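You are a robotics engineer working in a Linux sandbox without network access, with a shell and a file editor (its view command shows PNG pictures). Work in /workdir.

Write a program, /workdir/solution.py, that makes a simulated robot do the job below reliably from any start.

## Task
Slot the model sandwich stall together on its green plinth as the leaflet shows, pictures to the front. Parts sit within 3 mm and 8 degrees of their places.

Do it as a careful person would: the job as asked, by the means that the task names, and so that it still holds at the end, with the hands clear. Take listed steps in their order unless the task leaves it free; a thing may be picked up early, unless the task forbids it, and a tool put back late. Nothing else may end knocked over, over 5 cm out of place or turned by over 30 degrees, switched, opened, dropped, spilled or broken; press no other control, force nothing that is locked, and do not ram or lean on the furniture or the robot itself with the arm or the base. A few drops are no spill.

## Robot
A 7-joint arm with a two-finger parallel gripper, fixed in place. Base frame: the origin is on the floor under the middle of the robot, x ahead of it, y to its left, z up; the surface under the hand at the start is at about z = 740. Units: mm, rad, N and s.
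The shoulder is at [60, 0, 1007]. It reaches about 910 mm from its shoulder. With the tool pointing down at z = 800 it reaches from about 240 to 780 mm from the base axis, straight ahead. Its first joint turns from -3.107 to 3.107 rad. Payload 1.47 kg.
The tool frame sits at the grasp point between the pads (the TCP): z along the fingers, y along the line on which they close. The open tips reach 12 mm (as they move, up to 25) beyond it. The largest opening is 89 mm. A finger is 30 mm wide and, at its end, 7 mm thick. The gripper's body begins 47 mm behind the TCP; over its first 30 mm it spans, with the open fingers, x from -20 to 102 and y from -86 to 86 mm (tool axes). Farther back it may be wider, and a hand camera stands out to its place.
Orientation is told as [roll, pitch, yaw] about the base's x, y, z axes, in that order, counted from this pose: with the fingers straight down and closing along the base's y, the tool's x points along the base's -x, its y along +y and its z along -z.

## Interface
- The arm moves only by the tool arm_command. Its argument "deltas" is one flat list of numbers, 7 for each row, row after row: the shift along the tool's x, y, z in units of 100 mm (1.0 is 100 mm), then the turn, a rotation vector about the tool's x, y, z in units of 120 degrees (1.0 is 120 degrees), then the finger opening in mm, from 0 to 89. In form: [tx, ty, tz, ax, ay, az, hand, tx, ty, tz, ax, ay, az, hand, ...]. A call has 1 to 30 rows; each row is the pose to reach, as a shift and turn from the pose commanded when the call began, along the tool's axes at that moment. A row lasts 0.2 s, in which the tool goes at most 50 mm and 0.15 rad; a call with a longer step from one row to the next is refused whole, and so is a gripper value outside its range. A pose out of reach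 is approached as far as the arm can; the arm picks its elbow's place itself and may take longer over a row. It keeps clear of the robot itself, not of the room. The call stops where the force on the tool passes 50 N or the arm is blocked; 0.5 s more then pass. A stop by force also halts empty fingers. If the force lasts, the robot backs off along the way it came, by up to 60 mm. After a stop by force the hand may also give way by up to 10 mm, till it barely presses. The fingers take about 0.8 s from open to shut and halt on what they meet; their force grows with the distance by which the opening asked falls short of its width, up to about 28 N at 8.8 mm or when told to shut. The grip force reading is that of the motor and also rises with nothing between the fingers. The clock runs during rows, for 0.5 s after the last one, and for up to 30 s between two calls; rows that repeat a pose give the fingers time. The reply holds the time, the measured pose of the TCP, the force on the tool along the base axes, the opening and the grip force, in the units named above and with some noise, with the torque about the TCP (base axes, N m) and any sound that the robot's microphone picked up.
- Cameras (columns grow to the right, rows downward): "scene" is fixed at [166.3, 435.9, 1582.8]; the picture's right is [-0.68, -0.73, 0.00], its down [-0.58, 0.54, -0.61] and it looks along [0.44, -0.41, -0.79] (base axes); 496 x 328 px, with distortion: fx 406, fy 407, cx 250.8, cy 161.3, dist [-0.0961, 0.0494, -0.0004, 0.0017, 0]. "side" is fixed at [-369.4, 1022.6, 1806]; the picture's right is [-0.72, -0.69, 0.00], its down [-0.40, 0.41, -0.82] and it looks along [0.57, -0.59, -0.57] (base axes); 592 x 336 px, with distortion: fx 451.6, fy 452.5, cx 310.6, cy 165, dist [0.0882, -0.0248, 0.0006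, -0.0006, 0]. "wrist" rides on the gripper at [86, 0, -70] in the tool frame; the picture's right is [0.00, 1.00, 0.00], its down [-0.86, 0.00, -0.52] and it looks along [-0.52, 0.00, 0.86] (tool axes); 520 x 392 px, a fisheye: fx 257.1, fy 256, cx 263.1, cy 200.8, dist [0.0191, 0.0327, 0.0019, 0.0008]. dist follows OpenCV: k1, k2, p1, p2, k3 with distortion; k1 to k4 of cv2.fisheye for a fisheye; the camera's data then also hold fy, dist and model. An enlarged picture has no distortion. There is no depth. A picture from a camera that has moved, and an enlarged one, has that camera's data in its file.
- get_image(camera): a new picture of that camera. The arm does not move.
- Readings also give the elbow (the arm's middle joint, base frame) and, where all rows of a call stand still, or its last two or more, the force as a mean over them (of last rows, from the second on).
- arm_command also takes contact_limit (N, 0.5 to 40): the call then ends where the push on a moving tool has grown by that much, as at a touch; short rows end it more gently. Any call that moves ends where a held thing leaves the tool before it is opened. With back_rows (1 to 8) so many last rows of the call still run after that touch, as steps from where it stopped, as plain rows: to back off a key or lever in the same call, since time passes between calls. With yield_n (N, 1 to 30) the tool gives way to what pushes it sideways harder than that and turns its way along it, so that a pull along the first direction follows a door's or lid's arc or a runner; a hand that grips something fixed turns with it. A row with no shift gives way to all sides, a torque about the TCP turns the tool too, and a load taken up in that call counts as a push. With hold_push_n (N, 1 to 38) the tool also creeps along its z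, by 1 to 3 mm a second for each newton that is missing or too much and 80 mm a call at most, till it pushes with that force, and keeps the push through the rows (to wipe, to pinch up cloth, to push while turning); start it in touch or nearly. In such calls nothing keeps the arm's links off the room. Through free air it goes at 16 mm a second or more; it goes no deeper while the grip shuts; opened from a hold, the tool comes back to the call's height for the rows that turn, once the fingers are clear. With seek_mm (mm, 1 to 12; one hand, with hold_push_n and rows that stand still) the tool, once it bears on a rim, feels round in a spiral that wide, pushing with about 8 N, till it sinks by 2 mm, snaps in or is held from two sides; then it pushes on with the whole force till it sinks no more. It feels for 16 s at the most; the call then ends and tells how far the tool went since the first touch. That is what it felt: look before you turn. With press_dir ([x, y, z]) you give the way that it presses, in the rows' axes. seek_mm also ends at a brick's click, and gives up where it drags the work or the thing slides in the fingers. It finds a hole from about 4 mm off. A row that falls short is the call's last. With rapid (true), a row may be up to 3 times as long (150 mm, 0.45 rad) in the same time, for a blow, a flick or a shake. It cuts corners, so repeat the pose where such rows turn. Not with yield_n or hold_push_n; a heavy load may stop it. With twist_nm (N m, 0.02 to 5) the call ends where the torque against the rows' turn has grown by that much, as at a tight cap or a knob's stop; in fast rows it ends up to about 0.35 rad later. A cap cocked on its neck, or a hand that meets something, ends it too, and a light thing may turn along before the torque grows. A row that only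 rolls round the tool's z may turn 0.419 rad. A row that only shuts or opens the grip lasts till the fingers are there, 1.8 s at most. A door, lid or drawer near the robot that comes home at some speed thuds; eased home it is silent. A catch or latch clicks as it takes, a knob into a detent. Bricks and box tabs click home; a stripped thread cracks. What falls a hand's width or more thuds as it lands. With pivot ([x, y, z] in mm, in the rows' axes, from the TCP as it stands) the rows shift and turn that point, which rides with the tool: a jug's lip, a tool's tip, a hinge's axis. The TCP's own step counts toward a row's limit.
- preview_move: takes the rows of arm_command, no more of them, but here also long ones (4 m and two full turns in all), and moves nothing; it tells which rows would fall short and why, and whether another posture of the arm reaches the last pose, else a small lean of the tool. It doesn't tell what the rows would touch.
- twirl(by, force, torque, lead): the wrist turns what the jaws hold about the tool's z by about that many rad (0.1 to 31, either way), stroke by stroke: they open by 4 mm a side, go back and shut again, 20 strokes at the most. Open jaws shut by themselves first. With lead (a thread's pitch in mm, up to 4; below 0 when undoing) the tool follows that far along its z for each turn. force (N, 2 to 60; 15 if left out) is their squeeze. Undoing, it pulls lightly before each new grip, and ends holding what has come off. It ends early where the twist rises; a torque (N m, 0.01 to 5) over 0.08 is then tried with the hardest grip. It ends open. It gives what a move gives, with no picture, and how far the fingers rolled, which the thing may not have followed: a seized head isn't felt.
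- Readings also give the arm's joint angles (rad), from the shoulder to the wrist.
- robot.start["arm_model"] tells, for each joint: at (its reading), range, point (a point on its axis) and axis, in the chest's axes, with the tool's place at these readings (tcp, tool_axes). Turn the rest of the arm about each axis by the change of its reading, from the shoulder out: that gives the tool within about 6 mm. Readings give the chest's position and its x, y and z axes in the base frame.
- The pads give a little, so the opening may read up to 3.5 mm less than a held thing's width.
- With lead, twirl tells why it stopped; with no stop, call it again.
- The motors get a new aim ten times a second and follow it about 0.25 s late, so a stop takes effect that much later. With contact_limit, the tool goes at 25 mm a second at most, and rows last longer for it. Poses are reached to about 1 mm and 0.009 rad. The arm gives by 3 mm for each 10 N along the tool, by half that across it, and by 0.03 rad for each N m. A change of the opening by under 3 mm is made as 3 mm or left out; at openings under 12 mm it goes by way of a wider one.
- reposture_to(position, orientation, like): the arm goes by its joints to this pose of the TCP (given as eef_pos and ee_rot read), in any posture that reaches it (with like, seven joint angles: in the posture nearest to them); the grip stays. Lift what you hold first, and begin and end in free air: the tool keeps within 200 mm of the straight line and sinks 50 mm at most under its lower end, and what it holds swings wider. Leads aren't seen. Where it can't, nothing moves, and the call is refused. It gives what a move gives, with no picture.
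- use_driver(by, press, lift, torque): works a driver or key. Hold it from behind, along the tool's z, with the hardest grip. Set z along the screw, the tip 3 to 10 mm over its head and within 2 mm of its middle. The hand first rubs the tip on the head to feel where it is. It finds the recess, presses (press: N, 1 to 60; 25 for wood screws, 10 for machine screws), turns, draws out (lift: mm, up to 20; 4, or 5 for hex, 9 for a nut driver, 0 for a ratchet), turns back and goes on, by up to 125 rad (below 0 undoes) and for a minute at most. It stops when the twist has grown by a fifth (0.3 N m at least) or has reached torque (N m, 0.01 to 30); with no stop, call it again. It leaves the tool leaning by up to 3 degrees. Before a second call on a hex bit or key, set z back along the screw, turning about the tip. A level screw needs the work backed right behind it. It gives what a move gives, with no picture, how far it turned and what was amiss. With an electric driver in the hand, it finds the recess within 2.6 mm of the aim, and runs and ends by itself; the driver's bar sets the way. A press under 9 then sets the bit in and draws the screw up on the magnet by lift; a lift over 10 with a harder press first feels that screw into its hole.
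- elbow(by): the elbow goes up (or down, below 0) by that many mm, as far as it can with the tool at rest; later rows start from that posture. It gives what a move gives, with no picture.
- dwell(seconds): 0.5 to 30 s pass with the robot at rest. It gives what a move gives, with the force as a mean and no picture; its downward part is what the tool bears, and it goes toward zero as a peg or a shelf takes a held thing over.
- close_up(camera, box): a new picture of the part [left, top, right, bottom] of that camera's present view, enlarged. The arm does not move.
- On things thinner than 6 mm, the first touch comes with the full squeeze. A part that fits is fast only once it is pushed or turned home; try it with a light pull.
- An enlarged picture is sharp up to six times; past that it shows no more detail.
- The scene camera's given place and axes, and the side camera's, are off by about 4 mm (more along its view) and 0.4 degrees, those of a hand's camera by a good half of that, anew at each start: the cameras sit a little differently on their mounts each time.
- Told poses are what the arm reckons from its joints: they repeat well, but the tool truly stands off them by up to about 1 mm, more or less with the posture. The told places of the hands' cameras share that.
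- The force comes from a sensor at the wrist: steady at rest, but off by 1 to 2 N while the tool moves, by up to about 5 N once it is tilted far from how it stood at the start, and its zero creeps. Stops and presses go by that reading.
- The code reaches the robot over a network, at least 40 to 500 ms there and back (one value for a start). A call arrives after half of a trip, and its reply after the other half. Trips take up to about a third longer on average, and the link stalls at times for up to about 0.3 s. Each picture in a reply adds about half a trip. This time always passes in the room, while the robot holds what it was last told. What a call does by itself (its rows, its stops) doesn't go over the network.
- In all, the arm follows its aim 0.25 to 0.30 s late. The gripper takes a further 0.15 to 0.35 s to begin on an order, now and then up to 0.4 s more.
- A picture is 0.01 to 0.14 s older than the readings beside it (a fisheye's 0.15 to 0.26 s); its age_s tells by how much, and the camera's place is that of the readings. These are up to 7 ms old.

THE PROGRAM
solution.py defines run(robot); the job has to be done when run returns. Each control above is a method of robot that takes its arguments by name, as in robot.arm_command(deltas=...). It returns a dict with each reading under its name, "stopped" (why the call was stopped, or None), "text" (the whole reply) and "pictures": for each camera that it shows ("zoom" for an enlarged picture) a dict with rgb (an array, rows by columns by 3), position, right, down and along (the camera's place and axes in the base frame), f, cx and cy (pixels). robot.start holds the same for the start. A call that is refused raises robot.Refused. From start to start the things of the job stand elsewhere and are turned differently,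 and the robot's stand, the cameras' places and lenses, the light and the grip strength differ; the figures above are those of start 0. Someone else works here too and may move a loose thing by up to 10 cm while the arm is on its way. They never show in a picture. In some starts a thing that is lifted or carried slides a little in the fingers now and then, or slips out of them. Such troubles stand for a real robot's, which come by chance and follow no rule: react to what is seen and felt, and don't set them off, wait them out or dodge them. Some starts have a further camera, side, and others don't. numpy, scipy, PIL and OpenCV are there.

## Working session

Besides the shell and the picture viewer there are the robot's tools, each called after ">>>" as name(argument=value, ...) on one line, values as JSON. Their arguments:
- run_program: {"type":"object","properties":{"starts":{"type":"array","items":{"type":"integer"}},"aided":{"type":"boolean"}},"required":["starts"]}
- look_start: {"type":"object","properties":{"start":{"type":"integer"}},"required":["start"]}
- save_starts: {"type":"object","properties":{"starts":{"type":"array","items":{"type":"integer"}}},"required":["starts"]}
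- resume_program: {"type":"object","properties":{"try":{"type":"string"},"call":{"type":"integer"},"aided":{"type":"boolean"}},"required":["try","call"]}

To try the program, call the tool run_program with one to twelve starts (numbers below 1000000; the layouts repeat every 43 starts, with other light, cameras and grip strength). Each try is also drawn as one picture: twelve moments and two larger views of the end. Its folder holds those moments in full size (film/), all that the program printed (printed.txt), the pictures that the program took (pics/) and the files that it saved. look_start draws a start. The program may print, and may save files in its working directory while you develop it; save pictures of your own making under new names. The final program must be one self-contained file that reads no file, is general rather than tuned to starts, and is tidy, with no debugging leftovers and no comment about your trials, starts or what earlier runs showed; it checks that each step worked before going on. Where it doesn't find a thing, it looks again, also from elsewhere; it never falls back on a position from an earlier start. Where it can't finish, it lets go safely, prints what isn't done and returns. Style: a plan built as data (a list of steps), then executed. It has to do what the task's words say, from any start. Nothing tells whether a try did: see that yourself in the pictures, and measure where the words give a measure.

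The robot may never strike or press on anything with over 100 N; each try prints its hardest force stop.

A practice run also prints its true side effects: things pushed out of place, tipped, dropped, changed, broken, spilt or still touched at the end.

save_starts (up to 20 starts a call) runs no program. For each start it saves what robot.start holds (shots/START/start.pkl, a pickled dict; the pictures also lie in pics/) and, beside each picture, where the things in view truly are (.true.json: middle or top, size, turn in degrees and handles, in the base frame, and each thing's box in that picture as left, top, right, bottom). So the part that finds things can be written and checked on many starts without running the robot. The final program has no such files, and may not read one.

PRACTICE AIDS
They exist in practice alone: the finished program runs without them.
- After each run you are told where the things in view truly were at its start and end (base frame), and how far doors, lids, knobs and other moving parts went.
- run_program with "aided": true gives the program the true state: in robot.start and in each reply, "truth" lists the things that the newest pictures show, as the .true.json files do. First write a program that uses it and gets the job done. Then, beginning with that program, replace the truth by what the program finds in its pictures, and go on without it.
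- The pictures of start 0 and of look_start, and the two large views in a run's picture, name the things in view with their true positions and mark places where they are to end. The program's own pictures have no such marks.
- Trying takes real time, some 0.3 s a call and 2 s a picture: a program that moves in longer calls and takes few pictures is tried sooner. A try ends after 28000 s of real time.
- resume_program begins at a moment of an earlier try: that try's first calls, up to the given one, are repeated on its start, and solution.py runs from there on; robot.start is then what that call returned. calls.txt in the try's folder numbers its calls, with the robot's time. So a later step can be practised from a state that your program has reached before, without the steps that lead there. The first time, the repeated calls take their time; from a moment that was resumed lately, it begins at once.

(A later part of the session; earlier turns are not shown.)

```bash
cd /workdir && sed -n 1840,2307p solution.py
```

```text
    return 1 / (1 + (((AIMS - aim) / size) ** 6).sum(-1))


def chances(step, stops):
    """How likely each of the AIMS is the right one, given where the part has come to a stop so far."""
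    chance = 1 / (1 + ((AIMS / (0.7, 0.4)) ** 2).sum(1)) ** 2.5
    rim = np.percentile([step.depth] + [stop[2] for stop in stops], 75)
    for stop in stops:
        caught = window(stop[:2], np.add(step.play, step.bevel))
        chance *= 0.1 + caught if stop[2] < rim - 1 else 1 - 0.7 * caught
        chance *= 1 - 0.85 * window(stop[:2], step.play)
    return chance


def detour(start, end):
    """The bends, in the plinth's frame, of a short way round the stall, rather by its front."""
    def cost(bends):
        path = [start * (1, 1, 0), *bends, end * (1, 1, 0)]
        points = np.vstack([along(a, b, 5) for a, b in zip(path, path[1:])])
        over = (abs(points - (-40, 32, 0)) < (80, 42, 1)).all(1)
        return len(points) + 12 * over.sum() + sum(90 + y / 4 for _, y, _ in bends)

    bends = corners((-145, 65), (-45, 100), (0,))
    return min((way for count in range(3) for way in itertools.permutations(bends, count)), key=cost)


class Job(Workplace):
    """Takes the parts and fits them."""

    def __init__(self, robot):
        super().__init__(robot)
        self.grip = None
        self.balks = 0                              # how often the part would not go in with this grip
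        self.doubt = False                          # whether something may have touched the stall
        self.misses = collections.Counter()         # for a part and a width, the grips that failed
        self.mended = collections.Counter()         # for a part's name, the attempts to straighten it
        self.used = collections.defaultdict(list)   # for a part, where it has been left or pushed from

    def place_of(self, name):
        """A thing's place in the plinth's frame, of the ways it may face the one nearest to its own."""
        step, now = STEPS[name], inv(self.plinth.pose) @ self.things[name].pose
        return min((at(*step.place) @ rz(turn) for turn in step.turns), key=lambda p: apart(p, now)[1])

    def in_place(self, part, lean=6.0):
        """Whether the part's foot is at its place, and it leans no more than that."""
        distance, angle = apart(part.pose, self.plinth.pose @ self.place_of(part.name))
        return (distance < 2.8 and angle_between(part.pose[:3, 2], UP) < lean
                and (part.shape.profile or angle < 7))

    def is_true(self, part):
        """Whether a fitted part stands true enough, also for what it has to bear."""
        off = part.centre - apply(self.plinth.pose @ self.place_of(part.name), part.shape.centre)
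        return norm(off[:2]) < 2.2 and self.in_place(part, STEPS[part.name].lean)

    def goal_of(self, step, turn):
        """Where the part is to end, given how the things that take it stand."""
        if step.onto[0] not in STEPS:
            return upright(self.things[step.onto[0]].pose @ at(*step.place) @ rz(turn)) @ step.rest
        ideal, actual = [], []
        for name in step.onto:
            mouth = [(x, 0, MOUTHS[name]) for x in (-10, 10)]
            ideal += list(apply(self.place_of(name), mouth))
            actual += list(apply(inv(self.plinth.pose) @ self.things[name].pose, mouth))
        ideal, actual = (np.array(points)[:, :2] @ (1, 1j) for points in (ideal, actual))
        yaw = np.angle(((actual - actual.mean()) * np.conj(ideal - ideal.mean())).sum())
        middle = actual.mean() + (complex(*step.place[:2]) - ideal.mean()) * np.exp(1j * yaw)
        local = at(middle.real, middle.imag, step.place[2]) @ rz(np.degrees(yaw) + turn)
        return upright(self.plinth.pose @ local)

    def approaches(self, part, where, grip):
        """Poses, with the part not yet between the fingers, from which the hand goes straight to it."""
        goal, alone = where @ grip.entry, Room([Thing(part.name, part.shape, where)])
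        for shift in (way_out(self.room(), goal, grip.opening), 30 * UP, 60 * UP):
            nears = [pose(shift * share) @ goal for share in (1, 1.4, 1.8)]
            yield next((near for near in nears if alone.left(near, 0) > 5), nears[-1])

    def fetch(self, step, part):
        """Takes the part so that it can go in, at once or after new grips; tells whether it could."""
        for grip, where, _ in Ways(self, step).plans(grips_for(step), Halt(part.pose), (5, 2)):
            if any(self.way_to(near, grip.opening) for near in self.approaches(part, where, grip)):
                self.doubt |= part.parent is None and norm(part.centre - self.plinth.centre) < 150
                part.put(where)
                self.pick(part, grip)
                return True
        return False

    def come_near(self, part, grip):
        if not any(self.travel(near, grip.opening) for near in self.approaches(part, part.pose, grip)):
            raise Trouble(f"there is no way to the {part.name}")

    def grasp(self, part, grip):
        """Goes straight to the part and closes the fingers; tells whether they hold it."""
        arm, goal = self.arm, part.pose @ grip.entry
        if not all(arm.line(stop, contact_limit=5) for stop in (between(goal, arm.pose, 0.12), goal)):
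            return False
        if grip.by_edges:
            self.reach_down(part.pose[:3, :3] @ grip.reach, grip)
        arm.fingers(grip.shut)
        return grip.holds(arm.gap) and arm.gap < grip.width + 2 + abs(grip.skew) / 3

    def pick(self, part, grip):
        """Goes to the part, looks whether it is still there, grips it and lifts it."""
        self.haunts[part] = [part.pose]
        self.come_near(part, grip)
        if not self.refit(part):
            self.lost.add(part)
            raise Trouble(f"the {part.name} is not where it was")
        if not self.grasp(part, grip):
            self.misses[part, grip.width] += 1
            self.lost.add(part)
            raise Trouble(f"the fingers did not get hold of the {part.name}")
        self.held, self.grip, self.balks, self.haunts[part] = part, grip, 0, [part.pose]
        part.put(part.pose, self.hand)
        part.local = pinched(part, grip)
        self.arm.shift(UP * 24, step=4, contact_limit=12)
        self.check_hold()
        self.step_aside()

    def step_aside(self):
        """Moves the held part off a neighbour that it would brush on its way up."""
        arm, room = self.arm, self.room()
        best = max(star(8, 18), key=lambda shift: min(
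            room.left(pose(shift + z * UP) @ arm.pose, arm.gap, self.held, 3) for z in range(0, 61, 15)))
        if best.any():
            arm.shift(best, step=4, contact_limit=3)

    def reach_down(self, way, grip):
        """Feels for what a plate lies on, and leaves room for the fingers to lengthen as they close."""
        arm = self.arm
        if not arm.shift(way + 3 * unit(way), step=1.5, contact_limit=2):
            arm.line(arm.pose @ at(0, 0, min(0, tip_of(grip.opening) - tip_of(grip.width) + 1.5)))

    def check_hold(self):
        if not self.grip.holds(self.arm.gap):
            raise Trouble(f"the {self.held.name} has slipped out")

    def draw_back(self):
        self.arm.shift(way_out(self.room(), self.arm.pose, self.arm.gap), step=7, contact_limit=6)

    def let_go(self, where, parent=None):
        """Opens the fingers, takes the part to be at that pose and draws the hand away."""
        self.arm.fingers(self.grip.opening)
        self.held.put(where, parent)
        self.held = None
        self.draw_back()

    def nudge(self, step, part):
        """Pushes or drags a part that cannot be taken as it lies into the open, after a fresh look."""
        if part not in self.haunts:
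            self.haunts[part] = [part.pose]
            return self.lost.add(part)
        arm, ways = self.arm, Ways(self, step)
        pushes = list(itertools.islice(ways.pushes(), 8))
        good = (push for stops in range(2) for push in pushes
                if ways.leads_on(Halt(pose(push[0]) @ part.pose), stops))
        for shift, start, drags in itertools.chain(good, pushes):
            if self.travel(pose(way_out(self.room(), start, 0)) @ start, 0):
                break
        else:
            raise Hopeless(f"there is no way to hold the {part.name}")
        self.doubt = True
        self.lost.add(part)
        self.used[part].append(start)
        if not arm.line(start, step=6, contact_limit=3):
            raise Trouble(f"the fingers met something beside the {part.name}")
        touches = not arm.shift(-6.5 * UP, step=1.5, contact_limit=2)
        if drags:
            press = {"hold_push_n": 3, "press_dir": (-arm.pose[2, :3]).tolist()}
            arm.follow([arm.pose], rest=6, **press)
            arm.shift(shift, step=2.5, **press)
        else:
            arm.shift(UP * (0.4 if touches else 3.3))
            arm.shift(shift + 4 * unit(shift), step=5, contact_limit=3)
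        arm.shift(3 * UP - 4 * unit(shift))
        moved = (arm.pose - start)[:3, 3] * (1, 1, 0)
        self.haunts[part] = [pose(share * moved) @ part.pose for share in ((0.5, 0) if drags else (1, 0))]
        part.put(self.haunts[part][0])
        self.draw_back()

    def deliver(self, step, part):
        """Fits the held part, or else leaves it where it can be taken with a better grip."""
        grip = Grip(inv(part.local), self.grip.width, 0)
        for _, _, halt in Ways(self, step).plans([grip], None, (12, 5, 2, 1)):
            self.used[part].append(halt.where)
            if self.seat(halt.step, part, halt.turn) if halt.step else self.put_down(part, halt.where):
                return
            self.used[part].pop()
        raise Trouble(f"there is no place for the {part.name}")

    def carry(self, part, where):
        """Brings the held part to a pose, round the stall rather than over it; tells whether it could."""
        goal, there = where @ inv(part.local), apply(where, part.shape.centre)
        if self.fitted() and part.name != "roof" and self.way_to(goal):
            for bend in detour(*apply(inv(self.plinth.pose), [part.centre, there])):
                shift = apply(self.plinth.pose, bend) - there
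                shift[2] = max(0.0, self.plinth.pose[2, 3] + 15 - apply(where, part.shape.skin)[:, 2].min())
                self.travel(pose(shift) @ goal)
        return self.travel(goal)

    def put_down(self, part, spot):
        """Brings the held part over a spot on the bench, if there is a way, and sets it down."""
        arm = self.arm
        if not self.carry(part, pose(21 * UP) @ spot):
            return False
        arm.line(pose(8 * UP) @ spot @ inv(part.local), step=4, contact_limit=3)
        self.check_hold()
        self.measure_held(arm.look(surround(part, 12)), self.overview(surround(part, 12)))
        arm.shift(-22 * UP, step=2, contact_limit=2, rest=0)
        self.check_hold()
        self.let_go(pose((part.centre - apply(spot, part.shape.centre)) * (1, 1, 0) - 4 * UP) @ spot)
        return True

    def seat(self, step, part, turn):
        """Brings the held part beside its place, if there is a way, slides it in and lets go."""
        base, goal = self.board if "board" in step.onto else self.plinth, self.goal_of(step, turn)
        wait = pose(base.pose[:3, :3] @ (*step.aside, step.depth + 15)) @ goal
        self.haunts[part][1:] = [goal]
        if self.shifted(step) or not self.carry(part, wait):
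            return False
        self.sight(step, part, turn)
        if self.shifted(step):
            return False
        self.feel_in(step, part, turn)
        self.let_go(self.goal_of(step, turn), base)
        return True

    def sight(self, step, part, turn):
        """Measures what takes the held part, and the part, which may have slid in the fingers."""
        self.check_hold()
        mouth = pose(step.depth * UP) @ self.goal_of(step, turn)
        view = self.arm.look(np.vstack([surround(part, 10), apply(mouth, part.shape.skin)]))
        base = self.board if "board" in step.onto else self.plinth
        before, seen = base.pose, self.refit_base([view], base)
        scene = self.overview(surround(part, 15))
        seen = seen or self.refit_base([scene], base)
        self.doubt |= apart(base.pose, before)[0] > 2.5
        for thing in (self.things[name] for name in step.onto if name in STEPS):
            seen |= self.fit_leaning([view], thing, (0.4, 0.4, 0.1, 0.4, 0.2, 0.4), 0.6) > 0.8
        if not seen and base is self.plinth:
            self.lost.add(self.plinth)
            raise Trouble("the plinth is not where it was")
        self.measure_held(view, scene)

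    def measure_held(self, view, scene):
        """Fits the held part. It may have slid or turned between the pads, but that needs good evidence."""
        part, grip, before = self.held, self.grip, self.held.local
        if part.shape.profile:
            spread, fine = (2.5, 1, 2.5, 2, 4, 0), (0.7, 0.7, 0.5, 1, 1, 0)
        else:
            across = abs(grip.hand[:3, 1])
            spread = np.maximum(np.r_[2 - 1.6 * across, 0.4 + 2.6 * across], 1.5 * grip.by_edges)
            fine = (0.4, 0.4, 0.1, 0.3, 0.2, 0.3)

        def weigh(_views, _part, quality):
            return quality - 0.012 * min(8.0, mismatch(part.shape, part.local, before))

        slides = [pose(-by * self.arm.pose[2, :3]) @ before for by in (0, 4, 8, 13)]
        if self.best_fit([view, scene], part, slides, spread, weigh) < 0.68:
            moves = [pose(by * ry(way)[:3, 0]) for by in (7, 16) for way in range(0, 360, 45)]
            moves += [about(grip.pads, ry(turn)) for turn in (-25, -16, -8, 8, 16, 25)]
            guesses = [part.local] + [move @ before for move in moves]
            self.best_fit([view, scene], part, guesses, spread, weigh)
        if not grip.by_edges:
            self.fit([view], [part], {part: fine})

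    def feel_in(self, step, part, turn):
        """Lowers the part at the likeliest spot, again and again, till it slides as far as it goes."""
        arm, stops, height = self.arm, [], step.depth + 11
        lead = lowest(apply(step.rest, part.shape.skin)) if step.depth < 30 else 36 * UP
        look_every = 1 if self.grip.by_edges else 6

        def offset():
            """How far the end that goes in first is from where it is to be."""
            move = step.rest @ inv(self.goal_of(step, turn)) @ part.pose @ inv(step.rest)
            return apply(move, lead) - lead

        for attempt in range(18):
            goal, chance = self.goal_of(step, turn) @ inv(step.rest), chances(step, stops)
            trials = AIMS[np.argsort(-chance)[:200]]
            best = trials[np.argmax(window(trials[:, None], step.play) @ chance)]
            for _ in range(5):
                wanted = goal @ at(*best, height) @ step.rest @ inv(part.local)
                if apart(arm.pose, wanted)[1] < 0.35:
                    wanted = pose(goal[:3, :3] @ (np.r_[best, height] - offset())) @ arm.pose
                arm.line(wanted, step=4, contact_limit=4)
                if (window(offset()[:2], step.play) - 0.7 * window(best, step.play)) @ chance > 0:
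                    break
            arm.shift(-UP * (offset()[2] + 3 - step.home[0]), step=3, rest=0,
                      contact_limit=2.5 if self.grip.by_edges else 4)
            self.check_hold()
            as_before = attempt % look_every > 0 and abs(offset()[2] - stops[-1][2]) < 2.5
            if abs(offset()[2]) > 0.85 * step.home[1] and not as_before:
                self.sight(step, part, turn)
            if offset()[2] < step.home[0]:
                self.balks += 1
                raise Trouble(f"the {part.name} has missed its place")
            stops.append(offset())
            nearly_home = sum(stop[2] < min(4, step.depth / 2.5) for stop in stops)
            if offset()[2] < step.home[1] or nearly_home > 2:
                return
            height = offset()[2] + 3.5
            arm.shift(UP * 3.5, rest=0)
        self.balks += 1
        raise Trouble(f"the {part.name} does not go in")

    def fit_leaning(self, views, part, spread, least):
        """Measures a part at its place, where it may lean; tells the quality, and keeps no poor fit."""
        def weigh(_views, _part, quality):
            return quality * (1 - 0.03 * angle_between(part.pose[:3, 2], UP))

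        before, spread = part.local, (*spread[:5], 0 if part.shape.profile else spread[5])
        leans = (-3, 0, 3) if part.name in TABS else (0,)
        guesses = [before] + [upright(before) @ rx(lean) for lean in leans]
        if part.name in ("roof", "sign"):
            guesses += [self.place_of(part.name) @ at(x, 0, 0) for x in (-4, 0, 4)]
        quality = self.best_fit(views, part, guesses, spread, weigh)
        if quality < least:
            part.local = before
        return quality

    def check(self, part):
        """Looks whether the fitted part is at its place, from other sides too if in doubt."""
        arm, before = self.arm, part.local
        views = [arm.look(surround(part, 10)), self.overview(surround(self.plinth, 40))]
        for yaws in ((), (135, 90), (-135, -90)):
            if self.go_and_see(part.centre, 220, yaws):
                views = [view for view in views if view.camera is self.wrist][-1:]
                views.append(arm.look(surround(part, 15)))
            part.local = before
            if self.fit_leaning(views, part, (0.8, 0.8, 1.2, 1, 1, 1), 0.5) > 0.5 and self.in_place(part):
                return
        self.lost.add(part)
        raise Trouble(f"the {part.name} does not sit at its place")

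    def inspect(self):
        """Looks the stall over from two sides and sets straight what leans; returns what matched badly."""
        arm, plinth = self.arm, self.plinth
        self.locate(plinth)
        for _ in range(3):
            points = np.vstack([surround(thing, 12) for thing in (plinth, *self.fitted())])
            views = [arm.look(points) for yaws in ((-120, -90, -150), (120, 90, 150))
                     if self.go_and_see(plinth.centre + 45 * UP, 270, yaws, 10)]
            if not self.refit_base(views, plinth):
                self.find(plinth)
            self.refit_base(views, self.board)
            qualities = {part: self.fit_leaning(views, part, (0.8, 0.8, 0.3, 1, 0.5, 0.7), 0.6)
                         for part in self.fitted()}
            leaning = [part for part, quality in qualities.items()
                       if quality > 0.6 and not part.shape.profile and not self.is_true(part)]
            if not any(self.straighten(part) for part in reversed(leaning)):
                break
        self.doubt = False
        return [part for part, quality in qualities.items() if 0 < quality < 0.45]

    def review(self):
        """Inspects the finished stall, and checks anew each part that seems not to be at its place."""
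        for part in self.inspect():
            self.check(part)

    def straighten(self, part):
        """Moves a fitted part back without lifting it, if there is room and nothing leans on it."""
        arm, room, place = self.arm, self.room(part), self.plinth.pose @ self.place_of(part.name)
        grips = sorted((grip for grip in grips_for(STEPS[part.name]) if grip.cost < 10),
                       key=lambda grip: grip.cost + 0.5 * angle_between(grip.hand[:3, 2], -UP))
        loose = Room(thing for thing in self.present() if thing.parent is None and thing.name in STEPS)
        if loose.around(part.shape, part.pose, 5) < 4:
            return False
        self.mended[part.name] += 1
        grip = next((grip for grip in grips
                     if suits(arm.chain, room, part.pose @ grip.hand, grip, 30, 3)), None)
        if grip is None:
            return False
        self.come_near(part, grip)
        if self.grasp(part, grip):
            arm.line(place @ grip.hand, step=1.5, contact_limit=5)
            part.put(place, self.plinth)
        arm.fingers(grip.opening)
        self.draw_back()
        return True

    def shifted(self, step):
        """Those of the parts that are to take the step's part that lean, and may yet be set straight."""
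        return [name for name in step.onto
                if name in STEPS and not self.is_true(self.things[name]) and self.mended[name] < 4]

    def do(self, step):
        """Does a step, from whatever state its part is in."""
        part = self.things[step.part]
        self.doubt |= step.spans
        for _ in range(14):
            self.locate(self.plinth)
            self.locate(part)
            leaning = self.shifted(step)
            self.mended.update(leaning)
            if self.held is None:
                if self.in_place(part):
                    return part.put(part.pose, self.plinth)
                if self.fitted() and self.doubt or leaning:
                    self.inspect()
                if not self.fetch(step, part):
                    self.nudge(step, part)
                    continue
            self.deliver(step, part)
            if self.in_place(part):
                return self.check(part)
            self.haunts[part] = [part.pose]
            self.lost.add(part)
        raise Hopeless(f"no grip on the {part.name} lets it go in")

    def recover(self):
        """Gets the hand clear after a trouble, and notes a part that has left it."""
        arm = self.arm
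        arm.follow([arm.pose], rest=4)
        if self.fitted() and norm((arm.pose[:3, 3] - self.plinth.centre)[:2]) < 200:
            self.doubt = True
        if self.held is None:
            arm.fingers(arm.gap + 10 if arm.opening < arm.gap - 1 else arm.opening)
        elif not self.grip.holds(arm.gap):
            self.held.put(self.held.pose)
            self.lost.add(self.held)
            self.used[self.held].clear()
            self.held = None
        arm.shift(UP * 30, step=5, contact_limit=10)

    def persist(self, action, *arguments):
        """Does something, trying anew after a trouble; tells whether it is done."""
        for _ in range(10):
            try:
                action(*arguments)
                return True
            except Trouble as trouble:
                print(f"Trouble: {trouble}.")
                with contextlib.suppress(Trouble):
                    self.recover()
                if isinstance(trouble, Hopeless):
                    break
        return False

    def steps_left(self):
        return [step for step in PLAN if self.things[step.part] not in self.fitted()]

    def assemble(self):
        """Does the plan's steps in their order, and once more those whose part has come off since."""
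        for _ in range(2):
            steps = self.steps_left()
            if not steps or not all(self.persist(self.do, step) for step in steps):
                return
            self.persist(self.review)

    def withdraw(self):
        """Takes a part that is still held back to where it came from, and the hand well clear."""
        arm = self.arm
        if self.held is not None:
            if self.travel(pose(25 * UP) @ self.haunts[self.held][0] @ inv(self.held.local)):
                self.check_hold()
            arm.shift(-300 * UP, step=4, contact_limit=2)
            self.let_go(self.held.pose)
        if self.plinth.local is None or not self.go_and_see(self.plinth.centre, 330):
            arm.shift(80 * UP, contact_limit=5)


def run(robot):
    job = Job(robot)
    if job.persist(job.survey):
        job.assemble()
    job.persist(job.withdraw)
    left = ", ".join(step.part for step in job.steps_left())
    print(f"Not fitted: {left}." if left else "The stall is complete.")
```

>>> run_program(starts=[259,265,267,270,272,277,280,284,286,289,291,295])

```text
start 259: the program ran to its end; ended at 704 s after 299 calls; force stops 0; side effects: none; picture: runs/055_start259/film.png
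truly, at the start (base frame, mm): stall back wall middle [685.0, 315.0, 788.0], turned -90.0 degrees; stall side wall middle [600.0, 355.0, 791.0], turned -90.0 degrees; stall side wall middle [685.0, -125.0, 791.0], turned -90.0 degrees; dotted stall panel middle [600.0, -85.0, 770.0], turned -90.0 degrees; model chalkboard middle [515.0, -30.0, 771.0], turned -90.0 degrees; dark tree half middle [685.0, -50.0, 787.0], turned -90.0 degrees; stall counter middle [680.0, 40.0, 769.0], turned -90.0 degrees; striped stall roof middle [679.0, 167.0, 774.0], turned -90.0 degrees; stall sign middle [515.0, 315.0, 767.0], turned -90.0 degrees; pale tree half middle [600.0, 275.0, 780.0], turned -90.0 degrees; model table middle [515.0, -80.0, 764.0], turned -90.0 degrees; model parasol middle [533.0, -162.0, 765.0], turned -16.0 degrees; blue napkin middle [594.0, -358.0, 764.0], its own corners [[649.0, -301.0, 779.0], [585.0, -311.0, 753.0], [542.0, -460.0, 773.0], [672.0, -385.0, 754.0]], 25% lying open
truly, at the end (base frame, mm): stall back wall middle [594.0, 155.0, 804.0], turned -90.0 degrees; stall side wall middle [571.0, 201.0, 807.0], turned 180.0 degrees; stall side wall middle [571.0, 108.0, 807.0], turned 0.0 degrees; dotted stall panel middle [547.0, 155.0, 786.0], turned -90.0 degrees; model chalkboard middle [507.0, 193.0, 787.0], turned -90.0 degrees; dark tree half middle [578.0, 49.0, 803.0], turned -90.0 degrees; stall counter middle [548.0, 155.0, 807.0], turned -90.0 degrees; striped stall roof middle [567.0, 155.0, 848.0], turned -90.0 degrees; stall sign middle [567.0, 155.0, 870.0], turned -90.0 degrees; pale tree half middle [578.0, 48.0, 808.0], turned 0.0 degrees; model table middle [518.0, 57.0, 780.0], turned -22.0 degrees; model parasol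 middle [519.0, 57.0, 818.0], turned -141.0 degrees; stall plinth middle [549.0, 115.0, 764.0], turned -90.0 degrees; stall parts board middle [595.0, 115.0, 756.0], turned -90.0 degrees; stall leaflet middle [856.0, 128.0, 873.0], turned -93.0 degrees
Trouble: the dotted panel has slipped out.
The stall is complete.

start 265: the program ran to its end; ended at 839 s after 308 calls; force stops 0; side effects: none; picture: runs/055_start265/film.png
truly, at the start (base frame, mm): stall back wall middle [685.0, 315.0, 788.0], turned -90.0 degrees; stall side wall middle [600.0, 355.0, 791.0], turned -90.0 degrees; stall side wall middle [685.0, -125.0, 791.0], turned -90.0 degrees; dotted stall panel middle [600.0, -85.0, 770.0], turned -90.0 degrees; model chalkboard middle [515.0, -30.0, 771.0], turned -90.0 degrees; dark tree half middle [685.0, -50.0, 787.0], turned -90.0 degrees; stall counter middle [680.0, 40.0, 769.0], turned -90.0 degrees; striped stall roof middle [679.0, 167.0, 774.0], turned -90.0 degrees; stall sign middle [515.0, 315.0, 767.0], turned -90.0 degrees; pale tree half middle [600.0, 275.0, 780.0], turned -90.0 degrees; model table middle [608.0, -264.0, 758.0], turned -137.0 degrees; model parasol middle [455.0, -285.0, 772.0], turned -4.0 degrees
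truly, at the end (base frame, mm): stall back wall middle [594.0, 155.0, 804.0], turned -90.0 degrees; stall side wall middle [570.0, 201.0, 807.0], turned -180.0 degrees; stall side wall middle [571.0, 109.0, 807.0], turned 0.0 degrees; dotted stall panel middle [547.0, 155.0, 786.0], turned -90.0 degrees; model chalkboard middle [507.0, 193.0, 787.0], turned -90.0 degrees; dark tree half middle [577.0, 49.0, 803.0], turned -90.0 degrees; stall counter middle [547.0, 155.0, 807.0], turned -90.0 degrees; striped stall roof middle [567.0, 155.0, 848.0], turned -90.0 degrees; stall sign middle [568.0, 155.0, 870.0], turned -90.0 degrees; pale tree half middle [577.0, 49.0, 808.0], turned 0.0 degrees; model table middle [518.0, 57.0, 780.0], turned 22.0 degrees; model parasol middle [519.0, 57.0, 818.0], turned -33.0 degrees; stall plinth middle [549.0, 115.0, 764.0], turned -90.0 degrees; stall parts board middle [595.0, 115.0, 756.0], turned -90.0 degrees; stall leaflet middle [847.0, 95.0, 873.0], turned -92.0 degrees
The stall is complete.

start 267: the program ran to its end; ended at 800 s after 315 calls; force stops 0; side effects: none; picture: runs/055_start267/film.png
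truly, at the start (base frame, mm): stall back wall middle [735.0, 265.0, 788.0], turned -90.0 degrees; stall side wall middle [650.0, 305.0, 791.0], turned -90.0 degrees; stall side wall middle [735.0, -175.0, 791.0], turned -90.0 degrees; dotted stall panel middle [650.0, -135.0, 770.0], turned -90.0 degrees; model chalkboard middle [565.0, -80.0, 771.0], turned -90.0 degrees; dark tree half middle [735.0, -100.0, 787.0], turned -90.0 degrees; stall counter middle [730.0, -10.0, 769.0], turned -90.0 degrees; striped stall roof middle [729.0, 117.0, 774.0], turned -90.0 degrees; stall sign middle [565.0, 265.0, 767.0], turned -90.0 degrees; pale tree half middle [650.0, 225.0, 780.0], turned -90.0 degrees; model table middle [664.0, -299.0, 758.0], turned -14.0 degrees; model parasol middle [518.0, -213.0, 765.0], turned -32.0 degrees; blue napkin middle [644.0, -407.0, 764.0], its own corners [[699.0, -351.0, 779.0], [635.0, -361.0, 753.0], [592.0, -510.0, 773.0], [722.0, -435.0, 754.0]], 25% lying open
truly, at the end (base frame, mm): stall back wall middle [645.0, 105.0, 804.0], turned -90.0 degrees; stall side wall middle [622.0, 152.0, 807.0], turned 179.0 degrees; stall side wall middle [622.0, 59.0, 807.0], turned 0.0 degrees; dotted stall panel middle [598.0, 105.0, 786.0], turned -90.0 degrees; model chalkboard middle [558.0, 143.0, 787.0], turned -91.0 degrees; dark tree half middle [628.0, -1.0, 803.0], turned -90.0 degrees; stall counter middle [599.0, 104.0, 807.0], turned -90.0 degrees; striped stall roof middle [618.0, 105.0, 848.0], turned -90.0 degrees; stall sign middle [618.0, 105.0, 870.0], turned -90.0 degrees; pale tree half middle [628.0, -1.0, 808.0], turned -1.0 degrees; model table middle [569.0, 7.0, 780.0], turned -157.0 degrees; model parasol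 middle [569.0, 7.0, 818.0], turned -16.0 degrees; stall plinth middle [600.0, 65.0, 764.0], turned -90.0 degrees; stall parts board middle [645.0, 65.0, 756.0], turned -90.0 degrees; stall leaflet middle [906.0, 8.0, 873.0], turned -86.0 degrees
Trouble: the table is not where it was.
The stall is complete.

start 270: the program ran to its end; ended at 881 s after 311 calls; force stops 0; side effects: none; picture: runs/055_start270/film.png
truly, at the start (base frame, mm): stall back wall middle [735.0, 315.0, 788.0], turned -90.0 degrees; stall side wall middle [650.0, 355.0, 791.0], turned -90.0 degrees; stall side wall middle [735.0, -125.0, 791.0], turned -90.0 degrees; dotted stall panel middle [650.0, -85.0, 770.0], turned -90.0 degrees; model chalkboard middle [565.0, -30.0, 771.0], turned -90.0 degrees; dark tree half middle [735.0, -50.0, 787.0], turned -90.0 degrees; stall counter middle [730.0, 40.0, 769.0], turned -90.0 degrees; striped stall roof middle [729.0, 167.0, 774.0], turned -90.0 degrees; stall sign middle [565.0, 315.0, 767.0], turned -90.0 degrees; pale tree half middle [650.0, 275.0, 780.0], turned -90.0 degrees; model table middle [595.0, -237.0, 758.0], turned 166.0 degrees; model parasol middle [685.0, -234.0, 772.0], turned 161.0 degrees; stall plinth middle [600.0, 115.0, 764.0], turned -90.0 degrees; stall parts board middle [645.0, 115.0, 756.0], turned -90.0 degrees
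truly, at the end (base frame, mm): stall back wall middle [645.0, 155.0, 804.0], turned -90.0 degrees; stall side wall middle [622.0, 202.0, 807.0], turned 180.0 degrees; stall side wall middle [622.0, 109.0, 807.0], turned 0.0 degrees; dotted stall panel middle [598.0, 155.0, 786.0], turned -90.0 degrees; model chalkboard middle [558.0, 194.0, 787.0], turned -90.0 degrees; dark tree half middle [628.0, 50.0, 803.0], turned -90.0 degrees; stall counter middle [598.0, 155.0, 807.0], turned -90.0 degrees; striped stall roof middle [617.0, 155.0, 848.0], turned -90.0 degrees; stall sign middle [618.0, 155.0, 870.0], turned -90.0 degrees; pale tree half middle [628.0, 50.0, 808.0], turned 0.0 degrees; model table middle [569.0, 58.0, 780.0], turned -7.0 degrees; model parasol middle [568.0, 57.0, 818.0], turned 21.0 degrees; stall plinth middle [600.0, 115.0, 764.0], turned -90.0 degrees; stall parts board middle [645.0, 115.0, 756.0], turned -90.0 degrees; stall leaflet middle [890.0, 94.0, 873.0], turned -90.0 degrees
The stall is complete.

start 272: the program ran to its end; ended at 542 s after 252 calls; force stops 0; side effects: none; picture: runs/055_start272/film.png
truly, at the start (base frame, mm): stall back wall middle [685.0, 315.0, 788.0], turned -90.0 degrees; stall side wall middle [600.0, 355.0, 791.0], turned -90.0 degrees; stall side wall middle [685.0, -125.0, 791.0], turned -90.0 degrees; dotted stall panel middle [600.0, -85.0, 770.0], turned -90.0 degrees; model chalkboard middle [515.0, -30.0, 771.0], turned -90.0 degrees; dark tree half middle [685.0, -50.0, 787.0], turned -90.0 degrees; stall counter middle [680.0, 40.0, 769.0], turned -90.0 degrees; striped stall roof middle [679.0, 167.0, 774.0], turned -90.0 degrees; stall sign middle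 [515.0, 315.0, 767.0], turned -90.0 degrees; pale tree half middle [600.0, 275.0, 780.0], turned -90.0 degrees; model table middle [515.0, -80.0, 764.0], turned -90.0 degrees; model parasol middle [515.0, -138.0, 783.0], turned -90.0 degrees; stall plinth middle [550.0, 115.0, 764.0], turned -90.0 degrees; stall parts board middle [595.0, 115.0, 756.0], turned -90.0 degrees
truly, at the end (base frame, mm): stall back wall middle [595.0, 155.0, 804.0], turned -90.0 degrees; stall side wall middle [571.0, 202.0, 807.0], turned -180.0 degrees; stall side wall middle [572.0, 108.0, 807.0], turned 0.0 degrees; dotted stall panel middle [548.0, 155.0, 786.0], turned -90.0 degrees; model chalkboard middle [508.0, 193.0, 787.0], turned -89.0 degrees; dark tree half middle [578.0, 49.0, 803.0], turned -90.0 degrees; stall counter middle [547.0, 154.0, 807.0], turned -90.0 degrees; striped stall roof middle [567.0, 155.0, 848.0], turned -90.0 degrees; stall sign middle [568.0, 155.0, 870.0], turned -90.0 degrees; pale tree half middle [578.0, 50.0, 808.0], turned 1.0 degrees; model table middle [519.0, 57.0, 780.0], turned 0.0 degrees; model parasol middle [518.0, 56.0, 817.0], turned -59.0 degrees; stall plinth middle [550.0, 115.0, 764.0], turned -90.0 degrees; stall parts board middle [595.0, 115.0, 756.0], turned -90.0 degrees; stall leaflet middle [851.0, 96.0, 873.0], turned -90.0 degrees
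The stall is complete.

start 277: the program ran to its end; ended at 759 s after 308 calls; force stops 0; side effects: none; picture: runs/055_start277/film.png
truly, at the start (base frame, mm): stall back wall middle [735.0, 265.0, 788.0], turned -90.0 degrees; stall side wall middle [650.0, 305.0, 791.0], turned -90.0 degrees; stall side wall middle [735.0, -175.0, 791.0], turned -90.0 degrees; dotted stall panel middle [650.0, -135.0, 770.0], turned -90.0 degrees; model chalkboard middle [565.0, -80.0, 771.0], turned -90.0 degrees; dark tree half middle [735.0, -100.0, 787.0], turned -90.0 degrees; stall counter middle [730.0, -10.0, 769.0], turned -90.0 degrees; striped stall roof middle [729.0, 117.0, 774.0], turned -90.0 degrees; stall sign middle [565.0, 265.0, 767.0], turned -90.0 degrees; pale tree half middle [650.0, 225.0, 780.0], turned -90.0 degrees; model table middle [432.0, -177.0, 758.0], turned -95.0 degrees; model parasol middle [580.0, -212.0, 765.0], turned -153.0 degrees
truly, at the end (base frame, mm): stall back wall middle [645.0, 105.0, 804.0], turned -90.0 degrees; stall side wall middle [622.0, 151.0, 807.0], turned -180.0 degrees; stall side wall middle [622.0, 58.0, 807.0], turned 0.0 degrees; dotted stall panel middle [598.0, 105.0, 786.0], turned -90.0 degrees; model chalkboard middle [558.0, 143.0, 787.0], turned -90.0 degrees; dark tree half middle [629.0, -1.0, 803.0], turned -90.0 degrees; stall counter middle [598.0, 105.0, 807.0], turned -90.0 degrees; striped stall roof middle [618.0, 105.0, 848.0], turned -90.0 degrees; stall sign middle [619.0, 105.0, 870.0], turned -90.0 degrees; pale tree half middle [629.0, 0.0, 808.0], turned 0.0 degrees; model table middle [570.0, 6.0, 780.0], turned 68.0 degrees; model parasol middle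 [569.0, 7.0, 818.0], turned 165.0 degrees; stall plinth middle [601.0, 65.0, 764.0], turned -90.0 degrees; stall parts board middle [645.0, 65.0, 756.0], turned -90.0 degrees; stall leaflet middle [906.0, 85.0, 873.0], turned -93.0 degrees
The stall is complete.

start 280: the program ran to its end; ended at 686 s after 283 calls; force stops 0; side effects: none; picture: runs/055_start280/film.png
truly, at the start (base frame, mm): stall back wall middle [735.0, 315.0, 788.0], turned -90.0 degrees; stall side wall middle [650.0, 355.0, 791.0], turned -90.0 degrees; stall side wall middle [735.0, -125.0, 791.0], turned -90.0 degrees; dotted stall panel middle [650.0, -85.0, 770.0], turned -90.0 degrees; model chalkboard middle [565.0, -30.0, 771.0], turned -90.0 degrees; dark tree half middle [735.0, -50.0, 787.0], turned -90.0 degrees; stall counter middle [730.0, 40.0, 769.0], turned -90.0 degrees; striped stall roof middle [729.0, 167.0, 774.0], turned -90.0 degrees; stall sign middle [565.0, 315.0, 767.0], turned -90.0 degrees; pale tree half middle [650.0, 275.0, 780.0], turned -90.0 degrees; model table middle [447.0, -20.0, 758.0], turned 85.0 degrees; model parasol middle [565.0, -138.0, 783.0], turned -90.0 degrees; stall plinth middle [600.0, 115.0, 764.0], turned -90.0 degrees; stall parts board middle [645.0, 115.0, 756.0], turned -90.0 degrees
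truly, at the end (base frame, mm): stall back wall middle [645.0, 155.0, 804.0], turned -90.0 degrees; stall side wall middle [622.0, 202.0, 807.0], turned -180.0 degrees; stall side wall middle [622.0, 109.0, 807.0], turned 0.0 degrees; dotted stall panel middle [598.0, 155.0, 786.0], turned -90.0 degrees; model chalkboard middle [558.0, 193.0, 787.0], turned -90.0 degrees; dark tree half middle [628.0, 49.0, 803.0], turned -90.0 degrees; stall counter middle [599.0, 155.0, 807.0], turned -90.0 degrees; striped stall roof middle [618.0, 155.0, 848.0], turned -90.0 degrees; stall sign middle [618.0, 155.0, 870.0], turned -90.0 degrees; pale tree half middle [629.0, 49.0, 808.0], turned 0.0 degrees; model table middle [569.0, 57.0, 780.0], turned -157.0 degrees; model parasol middle [570.0, 57.0, 818.0], turned -165.0 degrees; stall plinth middle [600.0, 115.0, 764.0], turned -90.0 degrees; stall parts board middle [645.0, 115.0, 756.0], turned -90.0 degrees; stall leaflet middle [906.0, 81.0, 873.0], turned -86.0 degrees
The stall is complete.

start 284: the program ran to its end; ended at 633 s after 278 calls; force stops 0; side effects: none; picture: runs/055_start284/film.png
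truly, at the start (base frame, mm): stall back wall middle [685.0, 315.0, 788.0], turned -90.0 degrees; stall side wall middle [600.0, 355.0, 791.0], turned -90.0 degrees; stall side wall middle [685.0, -125.0, 791.0], turned -90.0 degrees; dotted stall panel middle [600.0, -85.0, 770.0], turned -90.0 degrees; model chalkboard middle [515.0, -30.0, 771.0], turned -90.0 degrees; dark tree half middle [685.0, -50.0, 787.0], turned -90.0 degrees; stall counter middle [680.0, 40.0, 769.0], turned -90.0 degrees; striped stall roof middle [679.0, 167.0, 774.0], turned -90.0 degrees; stall sign middle [515.0, 315.0, 767.0], turned -90.0 degrees; pale tree half middle [600.0, 275.0, 780.0], turned -90.0 degrees; model table middle [369.0, 46.0, 753.0], turned -12.0 degrees; model parasol middle [509.0, -173.0, 765.0], turned -54.0 degrees; stall plinth middle [550.0, 115.0, 764.0], turned -90.0 degrees; stall parts board middle [595.0, 115.0, 756.0], turned -90.0 degrees
truly, at the end (base frame, mm): stall back wall middle [595.0, 154.0, 804.0], turned -90.0 degrees; stall side wall middle [572.0, 201.0, 807.0], turned 180.0 degrees; stall side wall middle [571.0, 108.0, 807.0], turned 0.0 degrees; dotted stall panel middle [548.0, 155.0, 786.0], turned -90.0 degrees; model chalkboard middle [508.0, 194.0, 787.0], turned -91.0 degrees; dark tree half middle [577.0, 49.0, 803.0], turned -90.0 degrees; stall counter middle [548.0, 155.0, 807.0], turned -90.0 degrees; striped stall roof middle [567.0, 155.0, 848.0], turned -90.0 degrees; stall sign middle [567.0, 154.0, 870.0], turned -90.0 degrees; pale tree half middle [577.0, 48.0, 808.0], turned -1.0 degrees; model table middle [518.0, 57.0, 780.0], turned 125.0 degrees; model parasol middle [517.0, 57.0, 818.0], turned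 -123.0 degrees; stall plinth middle [549.0, 115.0, 764.0], turned -90.0 degrees; stall parts board middle [595.0, 115.0, 756.0], turned -90.0 degrees; stall leaflet middle [859.0, 102.0, 873.0], turned -87.0 degrees
The stall is complete.

start 286: the program ran to its end; ended at 898 s after 370 calls; force stops 0; side effects: none; picture: runs/055_start286/film.png
truly, at the start (base frame, mm): stall back wall middle [685.0, 365.0, 788.0], turned -90.0 degrees; stall side wall middle [600.0, 405.0, 791.0], turned -90.0 degrees; stall side wall middle [685.0, -75.0, 791.0], turned -90.0 degrees; dotted stall panel middle [600.0, -35.0, 770.0], turned -90.0 degrees; model chalkboard middle [515.0, 20.0, 771.0], turned -90.0 degrees; dark tree half middle [685.0, 0.0, 787.0], turned -90.0 degrees; stall counter middle [680.0, 90.0, 769.0], turned -90.0 degrees; striped stall roof middle [679.0, 217.0, 774.0], turned -90.0 degrees; stall sign middle [515.0, 365.0, 767.0], turned -90.0 degrees; pale tree half middle [600.0, 325.0, 780.0], turned -90.0 degrees; model table middle [559.0, -200.0, 758.0], turned 2.0 degrees; model parasol middle [532.0, -247.0, 772.0], turned 100.0 degrees; blue napkin middle [594.0, -308.0, 764.0], its own corners [[649.0, -251.0, 779.0], [586.0, -261.0, 753.0], [542.0, -410.0, 773.0], [672.0, -336.0, 754.0]], 25% lying open; stall plinth middle [550.0, 165.0, 764.0], turned -90.0 degrees
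truly, at the end (base frame, mm): stall back wall middle [596.0, 203.0, 804.0], turned -90.0 degrees; stall side wall middle [573.0, 249.0, 807.0], turned -180.0 degrees; stall side wall middle [572.0, 157.0, 807.0], turned 0.0 degrees; dotted stall panel middle [549.0, 203.0, 786.0], turned -90.0 degrees; model chalkboard middle [509.0, 241.0, 787.0], turned -90.0 degrees; dark tree half middle [579.0, 97.0, 803.0], turned -90.0 degrees; stall counter middle [548.0, 202.0, 807.0], turned -90.0 degrees; striped stall roof middle [569.0, 203.0, 848.0], turned -90.0 degrees; stall sign middle [569.0, 203.0, 870.0], turned -90.0 degrees; pale tree half middle [579.0, 97.0, 808.0], turned 0.0 degrees; model table middle [520.0, 105.0, 780.0], turned 172.0 degrees; model parasol middle [520.0, 104.0, 818.0], turned -142.0 degrees; stall plinth middle [551.0, 163.0, 764.0], turned -90.0 degrees; stall parts board middle [595.0, 165.0, 756.0], turned -90.0 degrees; stall leaflet middle [841.0, 113.0, 873.0], turned -89.0 degrees
Trouble: the arm stopped on its way (stopped in row 6: the held thing left the tool; the commanded pose is now the measured one).
The stall is complete.

start 289: the program ran to its end; ended at 654 s after 285 calls; force stops 0; side effects: none; picture: runs/055_start289/film.png
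truly, at the start (base frame, mm): stall back wall middle [735.0, 315.0, 788.0], turned -90.0 degrees; stall side wall middle [650.0, 355.0, 791.0], turned -90.0 degrees; stall side wall middle [735.0, -125.0, 791.0], turned -90.0 degrees; dotted stall panel middle [650.0, -85.0, 770.0], turned -90.0 degrees; model chalkboard middle [565.0, -30.0, 771.0], turned -90.0 degrees; dark tree half middle [735.0, -50.0, 787.0], turned -90.0 degrees; stall counter middle [730.0, 40.0, 769.0], turned -90.0 degrees; striped stall roof middle [729.0, 167.0, 774.0], turned -90.0 degrees; stall sign middle [565.0, 315.0, 767.0], turned -90.0 degrees; pale tree half middle [650.0, 275.0, 780.0], turned -90.0 degrees; model table middle [565.0, -80.0, 764.0], turned -90.0 degrees; model parasol middle [586.0, -163.0, 765.0], turned -52.0 degrees; stall plinth middle [600.0, 115.0, 764.0], turned -90.0 degrees; stall parts board middle [645.0, 115.0, 756.0], turned -90.0 degrees
truly, at the end (base frame, mm): stall back wall middle [645.0, 154.0, 804.0], turned -90.0 degrees; stall side wall middle [622.0, 200.0, 807.0], turned -180.0 degrees; stall side wall middle [622.0, 108.0, 807.0], turned 0.0 degrees; dotted stall panel middle [598.0, 154.0, 786.0], turned -90.0 degrees; model chalkboard middle [558.0, 192.0, 787.0], turned -90.0 degrees; dark tree half middle [628.0, 48.0, 803.0], turned -90.0 degrees; stall counter middle [598.0, 154.0, 807.0], turned -89.0 degrees; striped stall roof middle [618.0, 154.0, 848.0], turned -90.0 degrees; stall sign middle [619.0, 154.0, 870.0], turned -90.0 degrees; pale tree half middle [628.0, 48.0, 808.0], turned 1.0 degrees; model table middle [570.0, 56.0, 780.0], turned 15.0 degrees; model parasol middle [569.0, 56.0, 817.0], turned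 -122.0 degrees; stall plinth middle [600.0, 114.0, 764.0], turned -90.0 degrees; stall parts board middle [645.0, 115.0, 756.0], turned -90.0 degrees; stall leaflet middle [907.0, 42.0, 873.0], turned -86.0 degrees
The stall is complete.

start 291: the program ran to its end; ended at 720 s after 277 calls; force stops 0; side effects: none; picture: runs/055_start291/film.png
truly, at the start (base frame, mm): stall back wall middle [685.0, 315.0, 788.0], turned -90.0 degrees; stall side wall middle [600.0, 355.0, 791.0], turned -90.0 degrees; stall side wall middle [685.0, -125.0, 791.0], turned -90.0 degrees; dotted stall panel middle [600.0, -85.0, 770.0], turned -90.0 degrees; model chalkboard middle [515.0, -30.0, 771.0], turned -90.0 degrees; dark tree half middle [685.0, -50.0, 787.0], turned -90.0 degrees; stall counter middle [680.0, 40.0, 769.0], turned -90.0 degrees; striped stall roof middle [679.0, 167.0, 774.0], turned -90.0 degrees; stall sign middle [515.0, 315.0, 767.0], turned -90.0 degrees; pale tree half middle [600.0, 275.0, 780.0], turned -90.0 degrees; model table middle [515.0, -80.0, 764.0], turned -90.0 degrees; model parasol middle [379.0, -182.0, 772.0], turned 102.0 degrees; stall plinth middle [550.0, 115.0, 764.0], turned -90.0 degrees; stall parts board middle [595.0, 115.0, 756.0], turned -90.0 degrees; blue napkin middle [594.0, -357.0, 764.0], its own corners [[649.0, -301.0, 779.0], [585.0, -311.0, 753.0], [542.0, -460.0, 773.0], [672.0, -385.0, 754.0]], 25% lying open; stall leaflet middle [850.0, 92.0, 873.0], turned -90.0 degrees
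truly, at the end (base frame, mm): stall back wall middle [595.0, 154.0, 804.0], turned -90.0 degrees; stall side wall middle [571.0, 201.0, 807.0], turned -180.0 degrees; stall side wall middle [572.0, 108.0, 807.0], turned 0.0 degrees; dotted stall panel middle [548.0, 154.0, 786.0], turned -90.0 degrees; model chalkboard middle [507.0, 192.0, 787.0], turned -90.0 degrees; dark tree half middle [578.0, 49.0, 803.0], turned -90.0 degrees; stall counter middle [548.0, 154.0, 807.0], turned -90.0 degrees; striped stall roof middle [568.0, 154.0, 848.0], turned -90.0 degrees; stall sign middle [568.0, 154.0, 870.0], turned -90.0 degrees; pale tree half middle [577.0, 49.0, 808.0], turned 0.0 degrees; model table middle [519.0, 56.0, 780.0], turned 0.0 degrees; model parasol middle [519.0, 56.0, 818.0], turned 165.0 degrees; stall plinth middle [550.0, 115.0, 764.0], turned -90.0 degrees; stall parts board middle [595.0, 115.0, 756.0], turned -90.0 degrees; stall leaflet middle [850.0, 92.0, 873.0], turned -90.0 degrees
The stall is complete.

start 295: the program ran to its end; ended at 723 s after 299 calls; force stops 0; side effects: none; picture: runs/055_start295/film.png
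truly, at the start (base frame, mm): stall back wall middle [735.0, 265.0, 788.0], turned -90.0 degrees; stall side wall middle [650.0, 305.0, 791.0], turned -90.0 degrees; stall side wall middle [735.0, -175.0, 791.0], turned -90.0 degrees; dotted stall panel middle [650.0, -135.0, 770.0], turned -90.0 degrees; model chalkboard middle [565.0, -80.0, 771.0], turned -90.0 degrees; dark tree half middle [735.0, -100.0, 787.0], turned -90.0 degrees; stall counter middle [730.0, -10.0, 769.0], turned -90.0 degrees; striped stall roof middle [729.0, 117.0, 774.0], turned -90.0 degrees; stall sign middle [565.0, 265.0, 767.0], turned -90.0 degrees; pale tree half middle [650.0, 225.0, 780.0], turned -90.0 degrees; model table middle [441.0, -79.0, 758.0], turned -126.0 degrees; model parasol middle [627.0, -344.0, 772.0], turned -127.0 degrees; stall plinth middle [600.0, 65.0, 764.0], turned -90.0 degrees; stall parts board middle [645.0, 65.0, 756.0], turned -90.0 degrees
truly, at the end (base frame, mm): stall back wall middle [645.0, 105.0, 804.0], turned -90.0 degrees; stall side wall middle [622.0, 151.0, 807.0], turned 180.0 degrees; stall side wall middle [621.0, 58.0, 807.0], turned -1.0 degrees; dotted stall panel middle [598.0, 105.0, 786.0], turned -90.0 degrees; model chalkboard middle [558.0, 143.0, 787.0], turned -90.0 degrees; dark tree half middle [628.0, -1.0, 803.0], turned -90.0 degrees; stall counter middle [598.0, 105.0, 807.0], turned -90.0 degrees; striped stall roof middle [617.0, 105.0, 848.0], turned -91.0 degrees; stall sign middle [618.0, 105.0, 870.0], turned -91.0 degrees; pale tree half middle [628.0, -1.0, 808.0], turned 0.0 degrees; model table middle [568.0, 7.0, 780.0], turned -113.0 degrees; model parasol middle [568.0, 6.0, 818.0], turned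 148.0 degrees; stall plinth middle [600.0, 65.0, 764.0], turned -90.0 degrees; stall parts board middle [645.0, 65.0, 756.0], turned -90.0 degrees; stall leaflet middle [907.0, 106.0, 873.0], turned -92.0 degrees
The stall is complete.
```

```bash
cd /workdir && cmp <(cat src/[0-9]*.py) solution.py && echo "solution.py is the final build"; ls runs/055_start286 | head; for s in 259 267 286; do echo "== $s"; cat runs/055_start$s/printed.txt | head; done; grep -n -i -E "left the tool|thud" runs/055_*/calls.txt | cut -c1-260 | head -20; head -5 runs/055_start286/calls.txt | cut -c1-200
```

```text
solution.py is the final build
calls.txt
film
film.png
pics
printed.txt
solution.py
== 259
Trouble: the dotted panel has slipped out.
The stall is complete.
== 267
Trouble: the table is not where it was.
The stall is complete.
== 286
Trouble: the arm stopped on its way (stopped in row 6: the held thing left the tool; the commanded pose is now the measured one).
The stall is complete.
1 6.9 s arm_command
2 13.5 s arm_command
3 15.1 s arm_command
4 15.2 s close_up
5 21.3 s arm_command
```

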